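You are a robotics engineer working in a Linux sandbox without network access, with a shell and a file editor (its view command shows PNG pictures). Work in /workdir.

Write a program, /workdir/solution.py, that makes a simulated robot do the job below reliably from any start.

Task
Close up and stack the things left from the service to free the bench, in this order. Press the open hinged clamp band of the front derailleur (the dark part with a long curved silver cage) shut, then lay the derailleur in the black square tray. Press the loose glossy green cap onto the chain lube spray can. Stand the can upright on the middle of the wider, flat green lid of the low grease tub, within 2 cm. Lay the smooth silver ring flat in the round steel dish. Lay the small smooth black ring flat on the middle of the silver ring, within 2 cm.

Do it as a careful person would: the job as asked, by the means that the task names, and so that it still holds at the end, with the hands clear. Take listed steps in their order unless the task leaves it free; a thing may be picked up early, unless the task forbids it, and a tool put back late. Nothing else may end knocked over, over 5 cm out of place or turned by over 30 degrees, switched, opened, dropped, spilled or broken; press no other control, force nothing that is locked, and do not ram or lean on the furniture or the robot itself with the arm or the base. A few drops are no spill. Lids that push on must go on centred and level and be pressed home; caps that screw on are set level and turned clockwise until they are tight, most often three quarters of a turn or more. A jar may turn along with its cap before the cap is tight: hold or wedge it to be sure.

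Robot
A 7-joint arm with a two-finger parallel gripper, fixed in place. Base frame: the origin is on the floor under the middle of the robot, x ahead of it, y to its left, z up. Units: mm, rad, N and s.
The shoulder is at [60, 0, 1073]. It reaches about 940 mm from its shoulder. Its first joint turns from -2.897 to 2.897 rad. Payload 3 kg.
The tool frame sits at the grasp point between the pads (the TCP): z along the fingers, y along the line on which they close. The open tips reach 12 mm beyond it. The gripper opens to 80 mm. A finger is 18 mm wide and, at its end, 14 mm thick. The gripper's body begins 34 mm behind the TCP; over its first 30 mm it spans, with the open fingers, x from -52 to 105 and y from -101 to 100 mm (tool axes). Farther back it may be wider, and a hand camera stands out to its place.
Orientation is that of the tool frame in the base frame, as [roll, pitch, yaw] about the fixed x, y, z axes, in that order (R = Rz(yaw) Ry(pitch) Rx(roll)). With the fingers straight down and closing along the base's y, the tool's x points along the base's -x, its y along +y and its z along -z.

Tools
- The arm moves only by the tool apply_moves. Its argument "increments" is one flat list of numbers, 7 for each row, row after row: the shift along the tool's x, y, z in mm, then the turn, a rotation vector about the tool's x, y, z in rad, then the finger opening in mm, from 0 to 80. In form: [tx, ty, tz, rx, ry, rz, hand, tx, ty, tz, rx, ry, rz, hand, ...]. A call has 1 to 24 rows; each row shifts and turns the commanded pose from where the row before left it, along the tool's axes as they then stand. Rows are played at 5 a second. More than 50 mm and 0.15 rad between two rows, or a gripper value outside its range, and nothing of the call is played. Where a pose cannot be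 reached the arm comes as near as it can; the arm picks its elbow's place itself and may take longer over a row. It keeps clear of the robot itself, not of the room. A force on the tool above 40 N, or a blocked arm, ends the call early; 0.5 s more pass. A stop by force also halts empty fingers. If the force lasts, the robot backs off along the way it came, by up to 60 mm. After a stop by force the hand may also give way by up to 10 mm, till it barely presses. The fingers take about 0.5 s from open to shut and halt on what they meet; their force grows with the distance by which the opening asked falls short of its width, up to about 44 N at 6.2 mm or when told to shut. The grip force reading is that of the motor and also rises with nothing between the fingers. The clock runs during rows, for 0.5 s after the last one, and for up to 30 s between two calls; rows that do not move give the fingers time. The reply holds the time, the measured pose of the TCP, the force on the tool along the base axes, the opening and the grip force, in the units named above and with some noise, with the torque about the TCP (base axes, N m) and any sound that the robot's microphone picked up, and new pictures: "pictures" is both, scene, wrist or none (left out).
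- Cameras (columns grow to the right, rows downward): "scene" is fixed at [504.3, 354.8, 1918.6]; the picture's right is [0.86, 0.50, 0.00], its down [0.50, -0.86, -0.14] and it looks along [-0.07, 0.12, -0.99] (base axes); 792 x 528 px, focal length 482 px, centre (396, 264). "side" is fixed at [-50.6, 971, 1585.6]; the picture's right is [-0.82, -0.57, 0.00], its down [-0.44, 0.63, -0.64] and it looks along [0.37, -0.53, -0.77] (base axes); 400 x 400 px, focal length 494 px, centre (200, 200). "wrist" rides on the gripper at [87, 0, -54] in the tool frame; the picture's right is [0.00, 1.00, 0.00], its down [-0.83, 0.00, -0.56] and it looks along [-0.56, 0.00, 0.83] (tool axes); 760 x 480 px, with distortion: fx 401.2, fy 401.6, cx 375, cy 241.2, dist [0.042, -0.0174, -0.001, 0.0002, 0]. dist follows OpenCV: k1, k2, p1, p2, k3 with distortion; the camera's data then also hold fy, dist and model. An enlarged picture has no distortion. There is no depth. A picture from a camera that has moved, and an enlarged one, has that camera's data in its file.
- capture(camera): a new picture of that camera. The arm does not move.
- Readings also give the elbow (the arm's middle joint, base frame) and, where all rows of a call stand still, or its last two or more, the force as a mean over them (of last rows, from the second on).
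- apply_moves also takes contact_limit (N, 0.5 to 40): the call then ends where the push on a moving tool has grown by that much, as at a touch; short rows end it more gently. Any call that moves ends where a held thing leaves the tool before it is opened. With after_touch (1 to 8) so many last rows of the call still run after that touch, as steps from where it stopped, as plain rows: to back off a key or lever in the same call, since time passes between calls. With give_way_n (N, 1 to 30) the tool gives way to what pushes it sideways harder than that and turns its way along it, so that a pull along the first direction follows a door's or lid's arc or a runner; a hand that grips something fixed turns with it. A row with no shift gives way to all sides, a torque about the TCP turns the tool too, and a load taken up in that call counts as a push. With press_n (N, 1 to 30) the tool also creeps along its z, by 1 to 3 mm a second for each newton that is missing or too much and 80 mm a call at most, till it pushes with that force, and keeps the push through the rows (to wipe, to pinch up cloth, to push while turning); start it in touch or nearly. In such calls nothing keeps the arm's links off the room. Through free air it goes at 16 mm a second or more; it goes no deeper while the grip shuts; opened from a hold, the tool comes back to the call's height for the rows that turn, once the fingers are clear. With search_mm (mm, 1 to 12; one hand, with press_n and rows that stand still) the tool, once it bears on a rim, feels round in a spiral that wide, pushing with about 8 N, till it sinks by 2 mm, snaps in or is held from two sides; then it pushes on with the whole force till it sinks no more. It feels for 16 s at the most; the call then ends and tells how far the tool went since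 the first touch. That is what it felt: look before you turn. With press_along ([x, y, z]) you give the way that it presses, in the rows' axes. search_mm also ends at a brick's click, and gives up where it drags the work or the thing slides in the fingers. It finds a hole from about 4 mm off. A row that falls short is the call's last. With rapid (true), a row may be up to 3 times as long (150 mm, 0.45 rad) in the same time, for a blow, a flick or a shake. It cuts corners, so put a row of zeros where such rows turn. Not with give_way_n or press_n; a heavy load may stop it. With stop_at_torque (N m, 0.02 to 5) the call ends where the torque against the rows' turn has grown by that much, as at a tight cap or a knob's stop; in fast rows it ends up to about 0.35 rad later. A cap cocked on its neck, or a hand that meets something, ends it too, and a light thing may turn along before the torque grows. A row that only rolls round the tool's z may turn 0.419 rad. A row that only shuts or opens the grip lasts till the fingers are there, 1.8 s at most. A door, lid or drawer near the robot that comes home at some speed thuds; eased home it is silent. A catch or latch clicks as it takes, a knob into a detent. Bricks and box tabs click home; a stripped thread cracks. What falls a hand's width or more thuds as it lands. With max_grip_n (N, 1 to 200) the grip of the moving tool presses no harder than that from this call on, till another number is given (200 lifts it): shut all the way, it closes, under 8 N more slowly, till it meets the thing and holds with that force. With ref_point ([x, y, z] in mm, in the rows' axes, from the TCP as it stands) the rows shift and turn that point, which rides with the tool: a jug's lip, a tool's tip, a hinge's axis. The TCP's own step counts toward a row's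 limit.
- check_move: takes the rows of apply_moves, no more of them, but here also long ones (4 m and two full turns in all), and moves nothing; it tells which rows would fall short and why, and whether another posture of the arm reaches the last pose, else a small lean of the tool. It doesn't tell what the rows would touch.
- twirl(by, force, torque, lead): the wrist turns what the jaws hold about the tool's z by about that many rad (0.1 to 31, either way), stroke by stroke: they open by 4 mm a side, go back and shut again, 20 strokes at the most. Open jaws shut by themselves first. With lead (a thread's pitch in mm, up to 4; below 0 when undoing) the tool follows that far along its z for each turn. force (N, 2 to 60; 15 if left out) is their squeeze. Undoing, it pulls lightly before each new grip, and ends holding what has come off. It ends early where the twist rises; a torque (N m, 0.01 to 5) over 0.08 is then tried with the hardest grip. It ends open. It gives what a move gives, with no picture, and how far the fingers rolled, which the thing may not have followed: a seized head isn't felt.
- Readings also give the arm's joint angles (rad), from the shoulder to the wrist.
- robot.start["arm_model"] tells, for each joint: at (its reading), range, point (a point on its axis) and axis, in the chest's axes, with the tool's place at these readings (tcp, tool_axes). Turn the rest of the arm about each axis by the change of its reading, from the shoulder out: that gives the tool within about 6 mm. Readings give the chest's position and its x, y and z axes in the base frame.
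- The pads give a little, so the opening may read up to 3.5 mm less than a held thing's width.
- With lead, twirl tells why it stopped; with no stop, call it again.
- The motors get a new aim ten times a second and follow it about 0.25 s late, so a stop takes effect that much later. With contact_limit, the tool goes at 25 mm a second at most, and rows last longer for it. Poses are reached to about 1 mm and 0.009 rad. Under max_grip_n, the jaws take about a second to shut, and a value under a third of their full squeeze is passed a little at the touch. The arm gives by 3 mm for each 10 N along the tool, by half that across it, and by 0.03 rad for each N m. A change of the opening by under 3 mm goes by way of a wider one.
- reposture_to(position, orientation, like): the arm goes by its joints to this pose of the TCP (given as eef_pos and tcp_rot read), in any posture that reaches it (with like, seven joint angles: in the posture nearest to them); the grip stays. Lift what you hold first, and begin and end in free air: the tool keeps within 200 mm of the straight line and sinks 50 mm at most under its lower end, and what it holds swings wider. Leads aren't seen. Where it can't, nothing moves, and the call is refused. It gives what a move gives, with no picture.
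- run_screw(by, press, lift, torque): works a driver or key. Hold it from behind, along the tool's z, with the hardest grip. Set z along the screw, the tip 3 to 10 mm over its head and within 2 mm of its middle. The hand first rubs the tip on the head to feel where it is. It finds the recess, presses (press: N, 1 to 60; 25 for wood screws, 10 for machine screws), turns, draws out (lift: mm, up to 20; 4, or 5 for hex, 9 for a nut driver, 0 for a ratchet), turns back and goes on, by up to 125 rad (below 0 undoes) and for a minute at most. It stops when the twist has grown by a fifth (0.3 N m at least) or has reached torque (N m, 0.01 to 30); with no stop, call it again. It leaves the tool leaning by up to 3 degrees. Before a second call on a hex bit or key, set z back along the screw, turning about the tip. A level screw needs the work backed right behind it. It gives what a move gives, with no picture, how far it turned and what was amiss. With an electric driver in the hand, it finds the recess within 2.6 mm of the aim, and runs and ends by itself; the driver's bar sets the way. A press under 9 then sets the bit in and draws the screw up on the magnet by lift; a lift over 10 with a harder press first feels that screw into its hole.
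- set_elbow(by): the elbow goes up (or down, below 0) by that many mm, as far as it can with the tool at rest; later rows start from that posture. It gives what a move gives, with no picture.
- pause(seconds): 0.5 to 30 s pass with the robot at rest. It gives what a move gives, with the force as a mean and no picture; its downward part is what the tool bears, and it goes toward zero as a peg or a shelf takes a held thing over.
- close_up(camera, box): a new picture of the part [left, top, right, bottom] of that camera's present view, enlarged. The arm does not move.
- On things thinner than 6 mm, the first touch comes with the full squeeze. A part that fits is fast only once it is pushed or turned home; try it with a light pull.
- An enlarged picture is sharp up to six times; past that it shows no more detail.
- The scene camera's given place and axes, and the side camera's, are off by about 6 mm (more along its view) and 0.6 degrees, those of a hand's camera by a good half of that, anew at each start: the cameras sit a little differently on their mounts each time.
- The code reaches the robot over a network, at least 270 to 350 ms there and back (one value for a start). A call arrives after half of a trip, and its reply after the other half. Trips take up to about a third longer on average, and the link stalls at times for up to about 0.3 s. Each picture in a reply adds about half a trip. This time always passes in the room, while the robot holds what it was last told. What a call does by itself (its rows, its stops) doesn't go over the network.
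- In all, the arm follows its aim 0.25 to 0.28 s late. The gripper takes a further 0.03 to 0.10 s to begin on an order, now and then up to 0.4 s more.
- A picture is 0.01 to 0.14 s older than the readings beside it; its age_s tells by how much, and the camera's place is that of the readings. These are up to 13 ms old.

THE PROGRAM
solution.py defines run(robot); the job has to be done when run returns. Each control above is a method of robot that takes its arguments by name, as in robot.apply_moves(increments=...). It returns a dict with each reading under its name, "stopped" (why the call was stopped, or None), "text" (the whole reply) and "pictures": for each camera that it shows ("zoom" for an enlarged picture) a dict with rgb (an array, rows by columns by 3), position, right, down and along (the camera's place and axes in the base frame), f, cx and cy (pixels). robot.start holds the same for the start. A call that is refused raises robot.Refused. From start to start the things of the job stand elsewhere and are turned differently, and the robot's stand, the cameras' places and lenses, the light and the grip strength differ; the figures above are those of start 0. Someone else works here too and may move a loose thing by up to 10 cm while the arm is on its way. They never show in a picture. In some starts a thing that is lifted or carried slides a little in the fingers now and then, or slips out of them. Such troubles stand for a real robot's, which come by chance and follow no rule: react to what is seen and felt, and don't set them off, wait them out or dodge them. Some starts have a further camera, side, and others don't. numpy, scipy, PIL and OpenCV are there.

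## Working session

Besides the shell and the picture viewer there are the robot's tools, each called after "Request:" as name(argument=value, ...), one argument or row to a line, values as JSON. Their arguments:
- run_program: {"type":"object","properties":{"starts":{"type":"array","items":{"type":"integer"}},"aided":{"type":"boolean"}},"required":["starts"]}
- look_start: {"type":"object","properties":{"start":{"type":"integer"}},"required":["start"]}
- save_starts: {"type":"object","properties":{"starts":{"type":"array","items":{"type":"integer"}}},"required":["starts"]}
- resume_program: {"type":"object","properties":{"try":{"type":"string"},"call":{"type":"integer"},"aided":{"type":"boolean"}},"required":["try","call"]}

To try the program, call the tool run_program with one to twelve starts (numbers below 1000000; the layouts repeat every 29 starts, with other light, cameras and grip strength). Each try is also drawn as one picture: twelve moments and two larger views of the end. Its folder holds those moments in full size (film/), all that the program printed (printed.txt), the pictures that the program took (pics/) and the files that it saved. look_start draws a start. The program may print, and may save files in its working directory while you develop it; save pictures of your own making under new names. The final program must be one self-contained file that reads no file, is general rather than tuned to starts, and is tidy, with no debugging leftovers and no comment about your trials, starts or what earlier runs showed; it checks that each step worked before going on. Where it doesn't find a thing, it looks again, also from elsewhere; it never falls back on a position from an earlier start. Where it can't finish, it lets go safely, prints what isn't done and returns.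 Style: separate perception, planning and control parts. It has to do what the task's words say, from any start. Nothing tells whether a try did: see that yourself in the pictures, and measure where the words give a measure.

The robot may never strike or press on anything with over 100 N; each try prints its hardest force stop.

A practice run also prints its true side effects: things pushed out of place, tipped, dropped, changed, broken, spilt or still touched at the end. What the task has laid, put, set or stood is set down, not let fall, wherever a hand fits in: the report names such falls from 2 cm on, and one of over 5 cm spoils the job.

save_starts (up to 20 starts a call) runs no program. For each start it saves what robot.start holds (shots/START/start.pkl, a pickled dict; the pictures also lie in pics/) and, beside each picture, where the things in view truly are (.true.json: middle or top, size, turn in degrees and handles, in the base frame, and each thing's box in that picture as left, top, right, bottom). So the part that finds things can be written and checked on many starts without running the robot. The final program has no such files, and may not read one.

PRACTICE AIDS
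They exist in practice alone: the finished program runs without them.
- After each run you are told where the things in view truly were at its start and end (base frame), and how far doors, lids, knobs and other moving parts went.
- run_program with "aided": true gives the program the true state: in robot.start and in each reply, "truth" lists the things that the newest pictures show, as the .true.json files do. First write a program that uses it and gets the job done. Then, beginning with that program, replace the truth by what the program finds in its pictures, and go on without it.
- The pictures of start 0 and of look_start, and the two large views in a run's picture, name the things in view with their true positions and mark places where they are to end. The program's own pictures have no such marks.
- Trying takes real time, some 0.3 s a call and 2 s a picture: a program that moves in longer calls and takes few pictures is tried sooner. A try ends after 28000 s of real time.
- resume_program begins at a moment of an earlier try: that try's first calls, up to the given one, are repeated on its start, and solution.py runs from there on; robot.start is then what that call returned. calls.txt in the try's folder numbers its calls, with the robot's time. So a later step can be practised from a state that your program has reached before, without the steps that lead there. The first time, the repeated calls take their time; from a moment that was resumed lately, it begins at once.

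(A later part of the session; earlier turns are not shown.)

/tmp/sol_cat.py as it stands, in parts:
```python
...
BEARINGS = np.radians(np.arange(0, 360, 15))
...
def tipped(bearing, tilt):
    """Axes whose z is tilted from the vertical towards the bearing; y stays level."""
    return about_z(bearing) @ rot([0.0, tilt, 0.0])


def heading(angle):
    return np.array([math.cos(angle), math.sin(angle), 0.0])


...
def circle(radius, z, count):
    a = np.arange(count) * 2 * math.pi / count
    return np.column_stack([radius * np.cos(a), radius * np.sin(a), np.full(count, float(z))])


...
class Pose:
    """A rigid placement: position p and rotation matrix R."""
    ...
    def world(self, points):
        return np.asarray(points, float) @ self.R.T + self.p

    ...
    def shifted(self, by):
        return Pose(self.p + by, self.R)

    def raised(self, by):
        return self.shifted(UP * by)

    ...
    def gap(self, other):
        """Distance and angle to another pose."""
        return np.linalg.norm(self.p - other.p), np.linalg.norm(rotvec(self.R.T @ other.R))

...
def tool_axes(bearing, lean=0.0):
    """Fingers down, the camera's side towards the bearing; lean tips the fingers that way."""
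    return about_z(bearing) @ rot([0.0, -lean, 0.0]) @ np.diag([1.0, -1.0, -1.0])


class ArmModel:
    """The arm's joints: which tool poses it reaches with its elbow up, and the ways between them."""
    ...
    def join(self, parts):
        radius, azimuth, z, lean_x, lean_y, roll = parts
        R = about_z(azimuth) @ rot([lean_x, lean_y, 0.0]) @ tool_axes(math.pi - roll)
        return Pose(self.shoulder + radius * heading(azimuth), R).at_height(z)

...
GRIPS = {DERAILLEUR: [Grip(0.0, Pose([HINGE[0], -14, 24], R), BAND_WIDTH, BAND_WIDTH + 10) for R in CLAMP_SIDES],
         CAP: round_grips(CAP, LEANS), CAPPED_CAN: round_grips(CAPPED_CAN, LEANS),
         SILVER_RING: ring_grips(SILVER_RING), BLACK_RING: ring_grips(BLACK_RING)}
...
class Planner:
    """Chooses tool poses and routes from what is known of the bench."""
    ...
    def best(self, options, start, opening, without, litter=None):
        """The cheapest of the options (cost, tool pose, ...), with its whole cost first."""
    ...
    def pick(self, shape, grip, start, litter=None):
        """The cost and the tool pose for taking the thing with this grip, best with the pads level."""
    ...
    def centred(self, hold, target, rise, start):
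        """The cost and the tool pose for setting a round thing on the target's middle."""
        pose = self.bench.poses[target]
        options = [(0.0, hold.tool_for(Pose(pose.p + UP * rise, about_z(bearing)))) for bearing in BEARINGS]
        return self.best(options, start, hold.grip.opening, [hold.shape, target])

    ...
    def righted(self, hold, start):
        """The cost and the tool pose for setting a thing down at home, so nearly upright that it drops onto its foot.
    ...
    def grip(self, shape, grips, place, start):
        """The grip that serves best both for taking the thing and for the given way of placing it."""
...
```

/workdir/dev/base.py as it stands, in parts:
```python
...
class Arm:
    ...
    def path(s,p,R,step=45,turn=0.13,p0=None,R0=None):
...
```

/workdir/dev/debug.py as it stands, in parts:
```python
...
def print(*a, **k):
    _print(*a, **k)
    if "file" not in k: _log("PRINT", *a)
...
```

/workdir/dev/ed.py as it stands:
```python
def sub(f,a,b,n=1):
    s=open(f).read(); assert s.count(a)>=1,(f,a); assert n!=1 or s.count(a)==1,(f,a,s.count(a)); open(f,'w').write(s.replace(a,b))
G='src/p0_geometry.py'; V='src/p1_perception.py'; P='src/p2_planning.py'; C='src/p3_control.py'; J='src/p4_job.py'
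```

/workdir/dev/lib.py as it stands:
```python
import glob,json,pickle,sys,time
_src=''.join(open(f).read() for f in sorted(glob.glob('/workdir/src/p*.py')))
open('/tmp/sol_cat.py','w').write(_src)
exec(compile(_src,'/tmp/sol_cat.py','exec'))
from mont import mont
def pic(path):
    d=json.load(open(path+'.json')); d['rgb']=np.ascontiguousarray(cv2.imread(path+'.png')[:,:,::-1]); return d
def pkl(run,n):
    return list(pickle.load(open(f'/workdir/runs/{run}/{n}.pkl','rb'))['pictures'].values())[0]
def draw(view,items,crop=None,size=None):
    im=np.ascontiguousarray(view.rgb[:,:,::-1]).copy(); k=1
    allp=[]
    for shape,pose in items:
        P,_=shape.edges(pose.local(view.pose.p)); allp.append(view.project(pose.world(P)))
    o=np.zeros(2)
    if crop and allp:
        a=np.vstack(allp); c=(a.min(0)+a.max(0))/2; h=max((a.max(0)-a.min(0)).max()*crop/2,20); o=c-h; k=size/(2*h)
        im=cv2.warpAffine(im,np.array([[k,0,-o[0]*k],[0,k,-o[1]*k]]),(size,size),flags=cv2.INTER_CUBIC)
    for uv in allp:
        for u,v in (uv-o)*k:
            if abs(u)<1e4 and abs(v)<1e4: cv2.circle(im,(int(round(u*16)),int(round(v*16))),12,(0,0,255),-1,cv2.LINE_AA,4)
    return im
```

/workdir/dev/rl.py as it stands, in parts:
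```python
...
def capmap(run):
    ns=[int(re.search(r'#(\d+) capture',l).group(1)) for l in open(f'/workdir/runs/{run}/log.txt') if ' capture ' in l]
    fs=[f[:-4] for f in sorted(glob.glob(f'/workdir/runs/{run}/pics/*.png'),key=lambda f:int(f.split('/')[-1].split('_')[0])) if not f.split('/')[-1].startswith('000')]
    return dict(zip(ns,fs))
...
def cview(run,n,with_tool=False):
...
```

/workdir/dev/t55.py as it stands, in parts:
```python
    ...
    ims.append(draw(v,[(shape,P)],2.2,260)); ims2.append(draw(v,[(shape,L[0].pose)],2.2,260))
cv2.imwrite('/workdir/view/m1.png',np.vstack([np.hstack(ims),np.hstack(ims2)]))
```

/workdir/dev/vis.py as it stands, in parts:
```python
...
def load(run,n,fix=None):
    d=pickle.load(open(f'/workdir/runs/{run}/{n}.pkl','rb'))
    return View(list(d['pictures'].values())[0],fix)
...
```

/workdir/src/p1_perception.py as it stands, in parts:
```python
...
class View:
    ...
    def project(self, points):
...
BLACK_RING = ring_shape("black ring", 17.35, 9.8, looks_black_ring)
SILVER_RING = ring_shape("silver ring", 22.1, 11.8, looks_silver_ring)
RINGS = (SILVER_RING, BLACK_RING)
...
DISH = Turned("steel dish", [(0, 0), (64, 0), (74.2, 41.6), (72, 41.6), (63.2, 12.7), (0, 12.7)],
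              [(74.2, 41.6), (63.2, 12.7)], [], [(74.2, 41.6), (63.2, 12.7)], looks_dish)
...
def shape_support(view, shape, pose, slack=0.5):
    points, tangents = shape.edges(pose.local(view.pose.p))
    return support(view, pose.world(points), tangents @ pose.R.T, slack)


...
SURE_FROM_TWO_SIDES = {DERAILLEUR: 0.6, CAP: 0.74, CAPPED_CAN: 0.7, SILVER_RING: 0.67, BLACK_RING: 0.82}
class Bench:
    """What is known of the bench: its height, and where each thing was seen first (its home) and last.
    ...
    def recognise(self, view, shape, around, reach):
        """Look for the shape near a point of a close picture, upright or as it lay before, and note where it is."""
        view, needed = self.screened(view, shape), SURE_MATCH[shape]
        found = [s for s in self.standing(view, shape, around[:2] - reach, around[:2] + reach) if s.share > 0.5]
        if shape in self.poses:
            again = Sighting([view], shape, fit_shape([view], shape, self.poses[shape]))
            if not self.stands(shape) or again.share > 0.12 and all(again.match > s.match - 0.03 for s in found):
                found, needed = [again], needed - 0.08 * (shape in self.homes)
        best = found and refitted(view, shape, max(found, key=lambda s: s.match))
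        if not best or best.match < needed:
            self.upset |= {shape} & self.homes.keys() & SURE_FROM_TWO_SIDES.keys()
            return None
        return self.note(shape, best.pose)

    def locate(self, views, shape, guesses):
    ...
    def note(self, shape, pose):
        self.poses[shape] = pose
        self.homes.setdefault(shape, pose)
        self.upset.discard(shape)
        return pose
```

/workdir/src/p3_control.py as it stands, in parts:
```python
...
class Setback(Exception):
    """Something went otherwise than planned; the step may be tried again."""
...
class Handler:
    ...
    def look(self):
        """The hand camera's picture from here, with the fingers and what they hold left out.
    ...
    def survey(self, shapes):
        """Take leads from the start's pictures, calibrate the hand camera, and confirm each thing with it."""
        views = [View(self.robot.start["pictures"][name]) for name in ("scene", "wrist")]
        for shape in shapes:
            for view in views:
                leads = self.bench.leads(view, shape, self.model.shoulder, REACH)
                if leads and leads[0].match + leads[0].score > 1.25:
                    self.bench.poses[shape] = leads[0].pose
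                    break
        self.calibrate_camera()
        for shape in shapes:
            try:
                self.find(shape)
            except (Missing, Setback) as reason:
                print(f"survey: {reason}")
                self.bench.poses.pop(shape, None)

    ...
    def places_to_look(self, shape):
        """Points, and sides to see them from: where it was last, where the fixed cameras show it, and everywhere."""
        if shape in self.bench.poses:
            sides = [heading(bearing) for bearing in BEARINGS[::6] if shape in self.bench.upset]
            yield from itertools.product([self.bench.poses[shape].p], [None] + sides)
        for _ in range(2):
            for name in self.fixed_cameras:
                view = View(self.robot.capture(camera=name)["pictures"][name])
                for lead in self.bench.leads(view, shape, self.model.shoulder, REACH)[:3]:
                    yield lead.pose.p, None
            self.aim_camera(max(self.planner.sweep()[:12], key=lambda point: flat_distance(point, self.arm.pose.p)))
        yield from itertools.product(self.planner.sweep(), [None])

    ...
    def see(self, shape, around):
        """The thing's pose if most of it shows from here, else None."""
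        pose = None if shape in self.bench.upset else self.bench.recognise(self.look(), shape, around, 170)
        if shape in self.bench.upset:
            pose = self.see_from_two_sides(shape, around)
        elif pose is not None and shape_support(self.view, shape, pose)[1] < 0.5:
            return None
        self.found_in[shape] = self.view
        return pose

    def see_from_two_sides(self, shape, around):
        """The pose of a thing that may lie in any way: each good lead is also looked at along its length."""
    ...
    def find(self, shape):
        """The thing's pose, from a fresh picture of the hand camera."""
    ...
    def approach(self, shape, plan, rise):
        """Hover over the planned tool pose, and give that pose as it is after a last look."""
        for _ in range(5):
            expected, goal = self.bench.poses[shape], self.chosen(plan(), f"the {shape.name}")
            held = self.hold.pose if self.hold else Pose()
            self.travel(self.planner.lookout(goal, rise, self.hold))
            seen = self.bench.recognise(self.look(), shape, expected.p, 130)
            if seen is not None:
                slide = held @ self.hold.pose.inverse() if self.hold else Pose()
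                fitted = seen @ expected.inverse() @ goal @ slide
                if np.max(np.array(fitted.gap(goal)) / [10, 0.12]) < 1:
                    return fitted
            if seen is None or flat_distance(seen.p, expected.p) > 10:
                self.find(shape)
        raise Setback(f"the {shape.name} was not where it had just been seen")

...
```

```bash
cd /workdir; for s in 1 7 20; do echo == $s; grep -n "PRINT\|NOT\|LOCATED\|seen silver\| grip " runs/052_start$s/log.txt | cut -c1-170 | head -28; done; grep -n -B12 -A3 "did not close" runs/052_start9/log.txt | cut -c1-200
```

```text
== 1
54:  133    seen silver ring [506.2 -420.3 760.5] yaw 0 tilt 0 match 0.90 share 1.00 err [0.2 -0.3]
70:  154    seen silver ring [506.4 -420.2 760.5] yaw 0 tilt 0 match 0.90 share 1.00 err [0.4 -0.2]
71:  154    grip silver ring 4 ('[0.0 0.0 14.4]', 'rel 0.00', 'w 44')
78:  161    seen silver ring [506.6 -419.7 760.5] yaw 0 tilt 0 match 0.84 share 1.00 err [0.6 0.3]
90:  173 PRINT lay the silver ring in the dish: deliberate slip at height 103
99:  225    LOCATED silver ring [549.0 -365.8 766.4] tilt 0 stands match [0.87 0.89] base 227 true [549.0, -366.0, 766.0] tilt 0
101:  228    seen silver ring [548.4 -366.2 760.5] yaw 0 tilt 0 match 0.89 share 1.00 err [-0.6 -0.2]
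102:  229    grip silver ring 4 ('[0.0 0.0 15.6]', 'rel 0.15', 'w 44')
108:  240    NOT seen silver ring
120:  378    LOCATED silver ring [549.2 -366.3 766.4] tilt 0 stands match [0.55 0.83] base 319 true [549.0, -366.0, 766.0] tilt 0
127:  389    NOT seen silver ring
140:  510    LOCATED silver ring [549.1 -366.4 766.4] tilt 0 stands match [0.55 0.82] base 319 true [549.0, -366.0, 766.0] tilt 0
148:  522    NOT seen silver ring
159:  624    LOCATED silver ring [549.1 -366.4 766.4] tilt 0 stands match [0.55 0.83] base 319 true [549.0, -366.0, 766.0] tilt 0
167:  639    NOT seen silver ring
179:  728    LOCATED silver ring [549.1 -366.3 766.4] tilt 0 stands match [0.55 0.83] base 319 true [549.0, -366.0, 766.0] tilt 0
187:  740    NOT seen silver ring
204:  867    LOCATED silver ring [548.7 -366.2 766.4] tilt 0 stands match [0.76 0.89] base 313 true [549.0, -366.0, 766.0] tilt 0
205:  867 PRINT lay the silver ring in the dish: the silver ring was not where it had just been seen
209:  874    seen silver ring [548.6 -366.0 760.5] yaw 0 tilt 0 match 0.89 share 1.00 err [-0.4 -0.0]
210:  875    grip silver ring 4 ('[0.0 0.0 15.6]', 'rel 0.15', 'w 44')
216:  882    NOT seen silver ring
228:  967    LOCATED silver ring [549.1 -366.1 766.4] tilt 0 stands match [0.55 0.82] base 319 true [549.0, -366.0, 766.0] tilt 0
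235:  977    NOT seen silver ring
252: 1066    LOCATED silver ring [549.0 -366.4 766.4] tilt 0 stands match [0.79 0.90] base 312 true [549.0, -366.0, 766.0] tilt 0
258: 1075    NOT seen silver ring
276: 1164    LOCATED silver ring [548.7 -366.4 766.4] tilt 0 stands match [0.76 0.89] base 312 true [549.0, -366.0, 766.0] tilt 0
283: 1174    NOT seen silver ring
== 7
47:  118    seen silver ring [424.0 402.3 761.1] yaw 0 tilt 0 match 0.92 share 1.00 err [0.0 0.3]
64:  139    seen silver ring [423.9 401.9 761.1] yaw 0 tilt 0 match 0.92 share 1.00 err [-0.1 -0.1]
65:  140    grip silver ring 4 ('[0.0 0.0 14.4]', 'rel 0.00', 'w 44')
71:  145    seen silver ring [424.3 402.2 761.1] yaw 0 tilt 0 match 0.88 share 1.00 err [0.3 0.2]
80:  154 PRINT lay the silver ring in the dish: stopped in row 5: the held thing left the tool; the commanded pose is now the measured one
90:  205    LOCATED silver ring [432.3 397.1 767.0] tilt 0 stands match [0.96 0.85] base 253 true [432.0, 397.0, 766.0] tilt 0
98:  217    seen silver ring [432.6 397.4 761.1] yaw 0 tilt 0 match 0.85 share 1.00 err [0.6 0.4]
99:  218    grip silver ring 4 ('[0.0 0.0 14.4]', 'rel 0.00', 'w 44')
105:  225    seen silver ring [432.3 397.5 761.1] yaw 0 tilt 0 match 0.89 share 1.00 err [0.3 0.5]
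116:  236 PRINT lay the silver ring in the dish: deliberate slip at height 103
125:  286    LOCATED silver ring [393.9 495.1 767.0] tilt 0 stands match [0.99 0.93] base 199 true [393.0, 495.0, 766.0] tilt 0
127:  288    seen silver ring [394.1 495.3 761.1] yaw 0 tilt 0 match 0.92 share 1.00 err [1.1 0.3]
128:  289    grip silver ring 4 ('[0.0 0.0 15.6]', 'rel 0.15', 'w 44')
134:  298    seen silver ring [393.6 495.6 761.1] yaw 0 tilt 0 match 0.88 share 1.00 err [0.6 0.6]
147:  308 PRINT lay the silver ring in the dish: deliberate slip at height 102
187:  578    NOT located silver ring true [349.0, 563.0, 783.0] tilt 90
207:  730    NOT located silver ring true [349.0, 563.0, 783.0] tilt 90
246:  936    NOT located silver ring true [349.0, 563.0, 783.0] tilt 90
264: 1037    NOT located silver ring true [349.0, 563.0, 783.0] tilt 90
359: 1439 PRINT Stopping: the silver ring was not found
361: 1448 PRINT Not done: lay the silver ring in the dish; lay the black ring on the silver ring
== 20
42:  119    seen silver ring [480.7 542.1 760.3] yaw 0 tilt 0 match 0.92 share 1.00 err [-0.3 0.1]
61:  143    seen silver ring [480.8 541.7 760.3] yaw 0 tilt 0 match 0.89 share 1.00 err [-0.2 -0.3]
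62:  144    grip silver ring 4 ('[0.0 0.0 15.6]', 'rel 0.15', 'w 44')
68:  151    seen silver ring [480.7 541.1 760.3] yaw 0 tilt 0 match 0.91 share 1.00 err [-0.3 -0.9]
79:  160 PRINT lay the silver ring in the dish: deliberate slip at height 104
90:  197    LOCATED silver ring [449.4 561.8 766.2] tilt 0 stands match [0.76 0.90] base 309 true [449.0, 562.0, 766.0] tilt 0
96:  205    seen silver ring [449.5 561.8 760.3] yaw 0 tilt 0 match 0.95 share 1.00 err [0.5 -0.2]
97:  206    grip silver ring 4 ('[0.0 0.0 15.6]', 'rel 0.15', 'w 44')
108:  218    seen silver ring [446.5 488.3 760.3] yaw 0 tilt 0 match 0.89 share 0.91 err [0.5 -0.7]
113:  224    seen silver ring [445.9 488.9 760.3] yaw 0 tilt 0 match 0.95 share 1.00 err [-0.1 -0.1]
119:  231    seen silver ring [446.3 488.5 760.3] yaw 0 tilt 0 match 0.92 share 1.00 err [0.3 -0.5]
131:  242 PRINT lay the silver ring in the dish: deliberate slip at height 104
142:  291    LOCATED silver ring [438.4 518.3 766.2] tilt 0 stands match [0.91 0.94] base 313 true [438.0, 518.0, 766.0] tilt 180
144:  292    seen silver ring [438.5 518.5 760.3] yaw 0 tilt 0 match 0.94 share 1.00 err [0.5 0.5]
145:  293    grip silver ring 4 ('[0.0 0.0 14.4]', 'rel 0.00', 'w 44')
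151:  302    seen silver ring [438.6 519.2 760.3] yaw 0 tilt 0 match 0.89 share 1.00 err [0.6 1.2]
162:  313 PRINT lay the silver ring in the dish: deliberate slip at height 102
173:  381    LOCATED silver ring [395.6 562.7 794.6] tilt 46  match [0.84 0.87] base 205 true [396.0, 563.0, 794.0] tilt 134
175:  384    seen silver ring [398.8 559.9 790.5] yaw 139 tilt 46 match 0.88 share 1.00 err [2.8 -3.1]
176:  385    grip silver ring 36 None
177:  385 PRINT lay the silver ring in the dish: the arm cannot both take and place the silver ring
181:  394    seen silver ring [398.5 559.9 790.5] yaw 138 tilt 46 match 0.87 share 1.00 err [2.5 -3.1]
182:  398    grip silver ring 36 None
183:  398 PRINT lay the silver ring in the dish: the arm cannot both take and place the silver ring
187:  406    seen silver ring [398.5 559.9 790.5] yaw 138 tilt 46 match 0.87 share 1.00 err [2.5 -3.1]
188:  411    grip silver ring 36 None
189:  411 PRINT lay the silver ring in the dish: the arm cannot both take and place the silver ring
193:  420    seen silver ring [398.6 560.0 790.5] yaw 139 tilt 46 match 0.87 share 1.00 err [2.6 -3.0]
64-  144    grip silver ring 4 ('[0.0 0.0 15.6]', 'rel 0.15', 'w 44')
65-  145    plan 1.14 the silver ring [684.06 0.94 776.11 0.14 0.05 1.20]
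66-  147 #44 apply 18  t122 [464.4 550.6 1024.8] F [-0.2 0.5 0.0] op 58.9 q [1.1 0.5 -0.2 1.5 0.3 1.2 1.1]  
67-  148 #45 apply 12  t126 [467.1 551.1 836.6] F [-0.2 0.8 0.6] op 58.9 q [1.0 0.7 -0.1 1.6 0.3 0.9 1.0]  
68-  149 #46 apply  2 7.0 t127 [464.9 550.7 832.3] F [0.2 0.3 0.4] op 58.9 q [1.0 0.7 -0.1 1.6 0.3 0.9 1.0]  
69-  150 #47 capture wrist eef [464.9 550.7 832.3]
70-  150    seen silver ring [464.4 551.8 760.5] yaw 0 tilt 0 match 0.92 share 1.00 err [-0.6 -0.2]
71-  152 #48 apply 10 7.0 t131 [464.7 551.8 789.6] F [0.5 0.7 -0.3] op 58.9 q [1.0 0.8 -0.1 1.6 0.3 0.8 1.0]  
72-  152       TRUTH-MOVED headset cup [394.0, 481.0, 766.0] -79.0 tilt 0 was [465.0, 552.0, 766.0]
73-  153 #49 apply  5 6.0 t132 [463.1 552.8 775.9] F [0.0 0.8 -0.3] op 58.9 q [1.0 0.9 -0.1 1.6 0.3 0.8 1.0]  
74-  154 #50 apply  3  t137 [463.3 552.6 775.5] F [-0.4 0.2 -0.3] op 0.0 q [1.0 0.9 -0.1 1.6 0.3 0.8 1.0]  
75-  155 #51 apply  3  t139 [463.3 552.6 775.5] F [-0.9 0.5 -0.1] op 0.0 q [1.0 0.9 -0.1 1.6 0.3 0.8 1.0]  
76:  155 PRINT lay the silver ring in the dish: the fingers did not close on the silver ring
77-  156 #52 pause  0  t142 [463.3 552.6 775.5] F [0.2 -0.3 0.0] op 0.0 q [1.0 0.9 -0.1 1.6 0.3 0.8 1.0]  
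78-  157 #53 apply 10  t144 [463.7 551.9 1026.1] F [0.0 -0.4 -0.9] op 0.0 q [1.0 0.5 -0.2 1.5 0.2 1.2 1.1]  
79-  158 #54 apply  8  t147 [275.4 593.1 1024.0] F [0.6 -1.0 -0.4] op 0.0 q [1.3 0.3 -0.1 1.8 0.0 1.0 0.9]  
```

```bash
cd /workdir; cat > dev/crop.py <<'EOF'
from rl import *
def crops(items,half=70,size=250,cols=6):
    ims=[]
    for run,n,p in items:
        v=cview(run,n); p=np.array(p,float); u=v.project(p); im=v.rgb[:,:,::-1]; h=half*v.focal[0]/np.linalg.norm(v.pose.p-p); k=size/(2*h)
        im=cv2.warpAffine(im,np.array([[k,0,-(u[0]-h)*k],[0,k,-(u[1]-h)*k]]),(size,size),flags=cv2.INTER_CUBIC); cv2.putText(im,str(n),(4,16),0,0.55,(0,0,255),1,cv2.LINE_AA); ims.append(im)
    ims+=[ims[0]*0]*(-len(ims)%cols)
    cv2.imwrite('/workdir/view/m1.png',np.vstack([np.hstack(ims[k:k+cols]) for k in range(0,len(ims),cols)]))
EOF
sed -n '147,200p' runs/052_start7/log.txt | grep "capture\|leads\|NOT" | cut -c1-120; sed -n '103,108p' runs/052_start1/log.txt | grep capture
```

```text
  311 #105 capture wrist eef [296.0 613.9 1026.8]
  340    leads silver ring
  347 #108 capture wrist eef [369.4 592.7 1026.1]
  370    leads silver ring [437 729]1.19 [437 729]1.19
  377 #111 capture wrist eef [372.0 612.8 1025.3]
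  408    leads silver ring
  417 #116 capture wrist eef [335.7 679.3 1025.1]
  440    leads silver ring
  450 #122 capture wrist eef [221.7 596.4 1026.4]
  469    leads silver ring
  476 #125 capture wrist eef [293.3 538.7 1026.7]
  493    leads silver ring
  500 #126 capture scene eef [293.3 538.7 1026.7]
  520    leads silver ring [89 876]1.46 [89 876]1.46 [591 588]1.43
  528 #129 capture wrist eef [127.6 724.6 1025.8]
  555    leads silver ring [197 967]1.26 [196 967]1.25 [67 1026]1.22
  564 #132 capture wrist eef [152.7 819.3 1026.3]
  570    leads silver ring [204 1018]1.17 [204 1019]1.16
  578    NOT located silver ring true [349.0, 563.0, 783.0] tilt 90
  590 #135 capture wrist eef [47.5 725.2 1025.6]
  605    leads silver ring [78 1047]1.20 [78 1047]1.19 [158 1010]1.18
  616 #138 capture wrist eef [526.9 552.0 1026.6]
  631    leads silver ring [596 576]1.13 [596 576]1.13
  636 #139 capture side eef [526.9 552.0 1026.6]
  683    leads silver ring [134 864]1.32 [673 653]1.26 [-89 927]1.20
  696 #142 capture wrist eef [88.1 699.0 1025.0]
  239 #74 capture wrist eef [547.8 -366.9 831.0]
```

```bash
cd /workdir/dev; python - <<'EOF'
from crop import *
crops([('052_start7',n,[349,563,783]) for n in (105,108,111,116,122,125)]+[('052_start1',74,[549,-366,766]),('052_start20',list(capmap('052_start20'))[-1],[396,563,794])])
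EOF
```

```text
(no output)
```

View /workdir/view/m1.png

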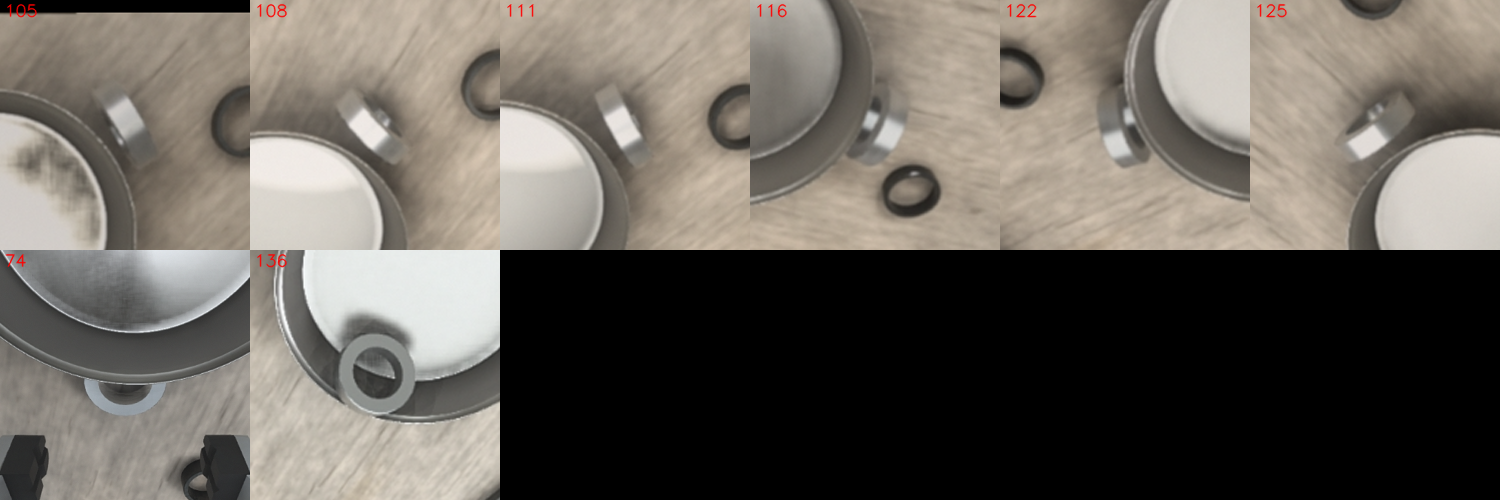

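```bash
cd /workdir && cat > /tmp/e8.py <<'EOF'
import sys; sys.path.insert(0,'dev')
from ed import *
sub(V,'''        if not best or best.match < needed:
            self.upset |= {shape} & self.homes.keys() & SURE_FROM_TWO_SIDES.keys()
            return None
        return self.note(shape, best.pose)
''','''        return self.note(shape, best.pose) if best and best.match > needed else None
''')
sub(C,'''        if shape in self.bench.poses:
            sides = [heading(bearing) for bearing in BEARINGS[::6] if shape in self.bench.upset]
            yield from itertools.product([self.bench.poses[shape].p], [None] + sides)
''','''        last = self.bench.poses.get(shape)
        if last is not None:
            yield last.p, None
        if last is not None and shape in self.bench.homes and shape in SURE_FROM_TWO_SIDES:
            self.bench.upset.add(shape)
            yield from ((last.p + 70 * heading(bearing), heading(bearing)) for bearing in BEARINGS[::4])
''')
sub(C,'''        pose = None if shape in self.bench.upset else self.bench.recognise(self.look(), shape, around, 170)
        if shape in self.bench.upset:
            pose = self.see_from_two_sides(shape, around)
        elif pose is not None and shape_support(self.view, shape, pose)[1] < 0.5:
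            return None
        self.found_in[shape] = self.view
''','''        if shape in self.bench.upset:
            pose = self.see_from_two_sides(shape, around)
        else:
            pose = self.bench.recognise(self.look(), shape, around, 170)
        if pose is None or shape_support(self.view, shape, pose)[1] < 0.5:
            return None
        self.found_in[shape] = self.view
''')
sub(C,'''        """Hover over the planned tool pose, and give that pose as it is after a last look."""
        for _ in range(5):
''','''        """Hover over the planned tool pose, and give that pose as it is after a last look.

        A thing that does not show from there, yet is found again where it was, is only hidden.
        """
        hidden = False
        for _ in range(5):
''')
sub(C,'''            seen = self.bench.recognise(self.look(), shape, expected.p, 130)
''','''            seen = self.bench.recognise(self.look(), shape, expected.p, 130) or (expected if hidden else None)
''')
sub(C,'''                self.find(shape)
        raise Setback(f"the {shape.name} was not where''','''                hidden = self.find(shape).gap(expected)[0] < 4
        raise Setback(f"the {shape.name} was not where''')
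EOF
python /tmp/e8.py; cd dev; cat > t57.py <<'EOF'
from lib import *
st=pickle.load(open('/workdir/shots/20/start.pkl','rb')); M=ArmModel(st)
start=Pose([300,400,1025],tool_axes(0))
def inside(P):
    r=np.hypot(P[:,0],P[:,1]); z=P[:,2]; wall=63.2+(z-12.7)/28.9*8.8
    return ((z<41.6)&(r>wall)&(r<wall+3)).any()
def lean(shape,tilt,b,D):
    dense=np.vstack([circle(r,z,120) for r in np.linspace(14.5,shape.radius,4) for z in (0,shape.height)])
    for r in np.arange(20,80,0.25):
        p=Pose(heading(b)*r,tipped(b+math.pi,tilt)); p=p.raised(13.2-p.world(dense)[:,2].min())
        if inside(p.world(dense)): return p.shifted(D.p)
for shape in RINGS:
  for tilt in (0.001,0.3,0.55,0.8,1.05,1.25):
    out=[]
    for b in (0.5,2.5,4.5):
        B=Bench(); D=Pose([357,599,760]); B.poses={DISH:D}; B.homes[shape]=Pose([480,500,760]); Pl=Planner(M,B)
        if shape is BLACK_RING: B.poses[SILVER_RING]=D.raised(13.2)
        p=B.poses[shape]=lean(shape,tilt,b,D); t=time.time()
        place=(lambda h:Pl.centred(h,SILVER_RING,11.8,start)) if shape is BLACK_RING else (lambda h:Pl.centred(h,DISH,13.2,start))
        g=tilt<0.7 and Pl.grip(shape,GRIPS[shape],place,start); kind='D'
        if not g: g=Pl.grip(shape,eval(sys.argv[1]),lambda h:Pl.righted(h,start),start); kind='F'
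        out.append('%s %s w%.0f o%.0f pick %.1f (%.0fs)'%(kind,g.tcp.p.round(),g.width,g.opening,Pl.pick(shape,g,start)[0],time.time()-t) if g else 'none')
    print(shape.name,tilt,' | '.join(out))
EOF
python t57.py "fallen_grips(shape,p,[shape.height/2])"; python t57.py "[g._replace(opening=g.width+8) for g in fallen_grips(shape,p,[shape.height/2,shape.height,shape.height+4])]"
```

```text
silver ring 0.001 D [  0. -17.  14.] w11 o20 pick 4.4 (1s) | D [  0. -17.  14.] w11 o20 pick 4.4 (1s) | D [ 0. 17. 14.] w11 o20 pick 4.5 (1s)
silver ring 0.3 D [ 0. 17. 14.] w11 o20 pick 4.7 (0s) | D [ 0. 17. 14.] w11 o20 pick 5.2 (0s) | D [ 0. 17. 14.] w11 o20 pick 4.7 (0s)
silver ring 0.55 none | none | D [ 0. 17. 14.] w11 o20 pick 10.6 (0s)
silver ring 0.8 none | none | none
silver ring 1.05 none | none | none
silver ring 1.25 none | none | none
black ring 0.001 D [  0. -14.  14.] w6 o15 pick 4.4 (2s) | D [  0. -14.  14.] w6 o15 pick 4.5 (1s) | D [ 0. 14. 14.] w6 o15 pick 4.6 (2s)
black ring 0.3 D [  0. -14.  14.] w6 o15 pick 5.7 (1s) | D [ 0. 14. 14.] w6 o15 pick 6.6 (1s) | D [  0. -14.  14.] w6 o15 pick 5.1 (1s)
black ring 0.55 D [ 0.  0. 14.] w35 o50 pick 12.0 (1s) | D [ 0.  0. 14.] w35 o50 pick 12.0 (1s) | D [  0. -14.  14.] w6 o15 pick 7.6 (1s)
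black ring 0.8 none | none | none
black ring 1.05 none | none | none
black ring 1.25 none | none | none
silver ring 0.001 D [  0. -17.  14.] w11 o20 pick 4.4 (1s) | D [  0. -17.  14.] w11 o20 pick 4.4 (1s) | D [ 0. 17. 14.] w11 o20 pick 4.5 (1s)
silver ring 0.3 D [ 0. 17. 14.] w11 o20 pick 4.7 (0s) | D [ 0. 17. 14.] w11 o20 pick 5.2 (0s) | D [ 0. 17. 14.] w11 o20 pick 4.7 (0s)
silver ring 0.55 F [-1.  0. 24.] w44 o52 pick 4.1 (10s) | F [-1.  0. 24.] w44 o52 pick 4.4 (9s) | D [ 0. 17. 14.] w11 o20 pick 10.6 (0s)
silver ring 0.8 F [-3.  0. 23.] w44 o52 pick 5.5 (11s) | F [ 1.  0. 24.] w44 o52 pick 5.2 (9s) | F [-1.  0. 24.] w44 o52 pick 5.0 (12s)
silver ring 1.05 F [-5.  0. 22.] w44 o52 pick 10.3 (10s) | F [-3.  0. 23.] w44 o52 pick 10.1 (7s) | F [-3.  0. 23.] w44 o52 pick 8.8 (9s)
silver ring 1.25 none | F [-6.  0. 21.] w44 o52 pick 14.9 (4s) | F [-4.  0. 22.] w44 o52 pick 11.9 (8s)
black ring 0.001 D [  0. -14.  14.] w6 o15 pick 4.4 (2s) | D [  0. -14.  14.] w6 o15 pick 4.5 (2s) | D [ 0. 14. 14.] w6 o15 pick 4.6 (2s)
black ring 0.3 D [  0. -14.  14.] w6 o15 pick 5.7 (1s) | D [ 0. 14. 14.] w6 o15 pick 6.6 (1s) | D [  0. -14.  14.] w6 o15 pick 5.1 (1s)
black ring 0.55 D [ 0.  0. 14.] w35 o50 pick 12.0 (1s) | D [ 0.  0. 14.] w35 o50 pick 12.0 (1s) | D [  0. -14.  14.] w6 o15 pick 7.6 (1s)
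black ring 0.8 F [-1.  0. 22.] w35 o43 pick 4.8 (13s) | F [-1.  0. 22.] w35 o43 pick 4.8 (7s) | F [-1.  0. 22.] w35 o43 pick 5.2 (10s)
black ring 1.05 F [-3.  0. 21.] w35 o43 pick 8.6 (4s) | F [-3.  0. 21.] w35 o43 pick 9.6 (4s) | F [-3.  0. 21.] w35 o43 pick 9.6 (4s)
black ring 1.25 none | none | none
```

```bash
cd /workdir && wc -l src/*.py && cat src/p0_geometry.py && cat dev/mk.sh dev/x_slip.py dev/ed.py
```

```text
  135 src/p0_geometry.py
  817 src/p1_perception.py
  402 src/p2_planning.py
  437 src/p3_control.py
  189 src/p4_job.py
 1980 total
"""Clear a bicycle repair bench: derailleur, spray can with its cap, and two rings.

The file has five parts: geometry, perception, planning, control and the job itself.
Lengths are in mm, angles in rad and forces in N; poses are in the robot's base frame.
"""
import contextlib
import copy
import itertools
import math
from collections import namedtuple

import cv2
import numpy as np
from scipy import fft, ndimage
from scipy.optimize import least_squares
from scipy.spatial import cKDTree
from scipy.spatial.transform import Rotation

# ======================================================================================
# Geometry
# ======================================================================================

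UP = np.array([0.0, 0.0, 1.0])
BEARINGS = np.radians(np.arange(0, 360, 15))


def unit(v):
    v = np.asarray(v, float)
    return v / np.linalg.norm(v)


def rot(vector):
    return cv2.Rodrigues(np.asarray(vector, float))[0]


def rotvec(matrix):
    return Rotation.from_matrix(matrix).as_rotvec()


def about_z(angle):
    return rot([0.0, 0.0, angle])


def tipped(bearing, tilt):
    """Axes whose z is tilted from the vertical towards the bearing; y stays level."""
    return about_z(bearing) @ rot([0.0, tilt, 0.0])


def heading(angle):
    return np.array([math.cos(angle), math.sin(angle), 0.0])


def wrap(angle):
    return (angle + math.pi) % (2 * math.pi) - math.pi


def swing(a, b):
    """The smallest rotation that takes the unit vector a to b, as a rotation vector."""
    axis = np.cross(a, b)
    sine = np.linalg.norm(axis)
    if sine < 1e-9:
        return np.zeros(3) if np.dot(a, b) > 0 else math.pi * unit(np.cross(a, [0.6, 0.8, 0.0]))
    return axis / sine * math.atan2(sine, np.dot(a, b))


def circle(radius, z, count):
    a = np.arange(count) * 2 * math.pi / count
    return np.column_stack([radius * np.cos(a), radius * np.sin(a), np.full(count, float(z))])


def lattice(*axes):
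    return np.stack(np.meshgrid(*axes, indexing="ij"), -1).reshape(-1, len(axes)).astype(float)


def flat_distance(a, b):
    return math.hypot(a[0] - b[0], a[1] - b[1])


class Pose:
    """A rigid placement: position p and rotation matrix R."""

    def __init__(self, p=(0.0, 0.0, 0.0), R=None):
        self.p = np.array(p, float)
        self.R = np.eye(3) if R is None else np.array(R, float)

    def __matmul__(self, other):
        return Pose(self.p + self.R @ other.p, self.R @ other.R)

    def inverse(self):
        return Pose(-self.R.T @ self.p, self.R.T)

    def world(self, points):
        return np.asarray(points, float) @ self.R.T + self.p

    def local(self, points):
        return (np.asarray(points, float) - self.p) @ self.R

    def shifted(self, by):
        return Pose(self.p + by, self.R)

    def raised(self, by):
        return self.shifted(UP * by)

    def at_height(self, z):
        return self.raised(z - self.p[2])

    def spun(self, angle):
        return Pose(self.p, self.R @ about_z(angle))

    def turned(self, vector, centre):
        turn = rot(vector)
        return Pose(centre + turn @ (self.p - centre), turn @ self.R)

    def gap(self, other):
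        """Distance and angle to another pose."""
        return np.linalg.norm(self.p - other.p), np.linalg.norm(rotvec(self.R.T @ other.R))

    @property
    def axis(self):
        return self.R[:, 2]

    @property
    def tilt(self):
        return math.acos(np.clip(self.R[2, 2], -1, 1))

    @property
    def bearing(self):
        """The direction towards which the z axis leans."""
        return math.atan2(self.R[1, 2], self.R[0, 2])

    @property
    def yaw(self):
        return math.atan2(self.R[1, 0], self.R[0, 0])


#!/bin/bash
cd /workdir
if [ "$1" = final ]; then cat src/p*.py > solution.py; else cat src/p*.py dev/debug.py "$@" > solution.py; fi
python -m py_compile solution.py && rm -rf __pycache__ && wc -l solution.py

# ---- development: let the load go in mid carry, a number of times for each listed thing
import random, traceback
_WHICH = {SILVER_RING: 3, BLACK_RING: 4}; _STEPS = [4, 5]; _LATE = 0.4; _SEED = 0
TRIES_A_STEP, TRIES_IN_ALL = 12, 40
_move = Arm.move
def _move2(arm, goal, pace):
    h = _JOB[0].handler
    if not h.hold or not _WHICH.get(h.hold.shape) or flat_distance(arm.pose.p, goal.p) < 40: return _move(arm, goal, pace)
    if {"relocate", "recover"} & {f.name for f in traceback.extract_stack()}: return _move(arm, goal, pace)
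    _WHICH[h.hold.shape] -= 1; rnd = random.Random(int(h.robot.start["eef_pos"][0] * 10) + 7 * sum(_WHICH.values()) + _SEED)
    way = arm.model.leg(arm.pose, goal, pace); n = max(1, len(way) - 2); k = rnd.randrange(int(_LATE * n), n); way = way[:k + 3]
    if len(way) > 24: arm.play(way[:-12]); k -= len(way) - 12; way = way[-12:]
    rows = [[*a.local(b.p), *rotvec(a.R.T @ b.R), 0 if i < k else 80] for i, (a, b) in enumerate(zip([arm.pose] + way, way))]
    arm.read(h.robot.apply_moves(increments=np.ravel(rows).tolist()))
    arm.weight(); arm.set_jaws(0)
    raise Setback("deliberate slip at height %.0f" % (arm.pose.p[2] - h.bench.height))
Arm.move = _move2
_init = Job.__init__
def _init2(job, robot):
    _init(job, robot); job.steps = [job.steps[k] for k in _STEPS]
Job.__init__ = _init2
def sub(f,a,b,n=1):
    s=open(f).read(); assert s.count(a)>=1,(f,a); assert n!=1 or s.count(a)==1,(f,a,s.count(a)); open(f,'w').write(s.replace(a,b))
G='src/p0_geometry.py'; V='src/p1_perception.py'; P='src/p2_planning.py'; C='src/p3_control.py'; J='src/p4_job.py'
```

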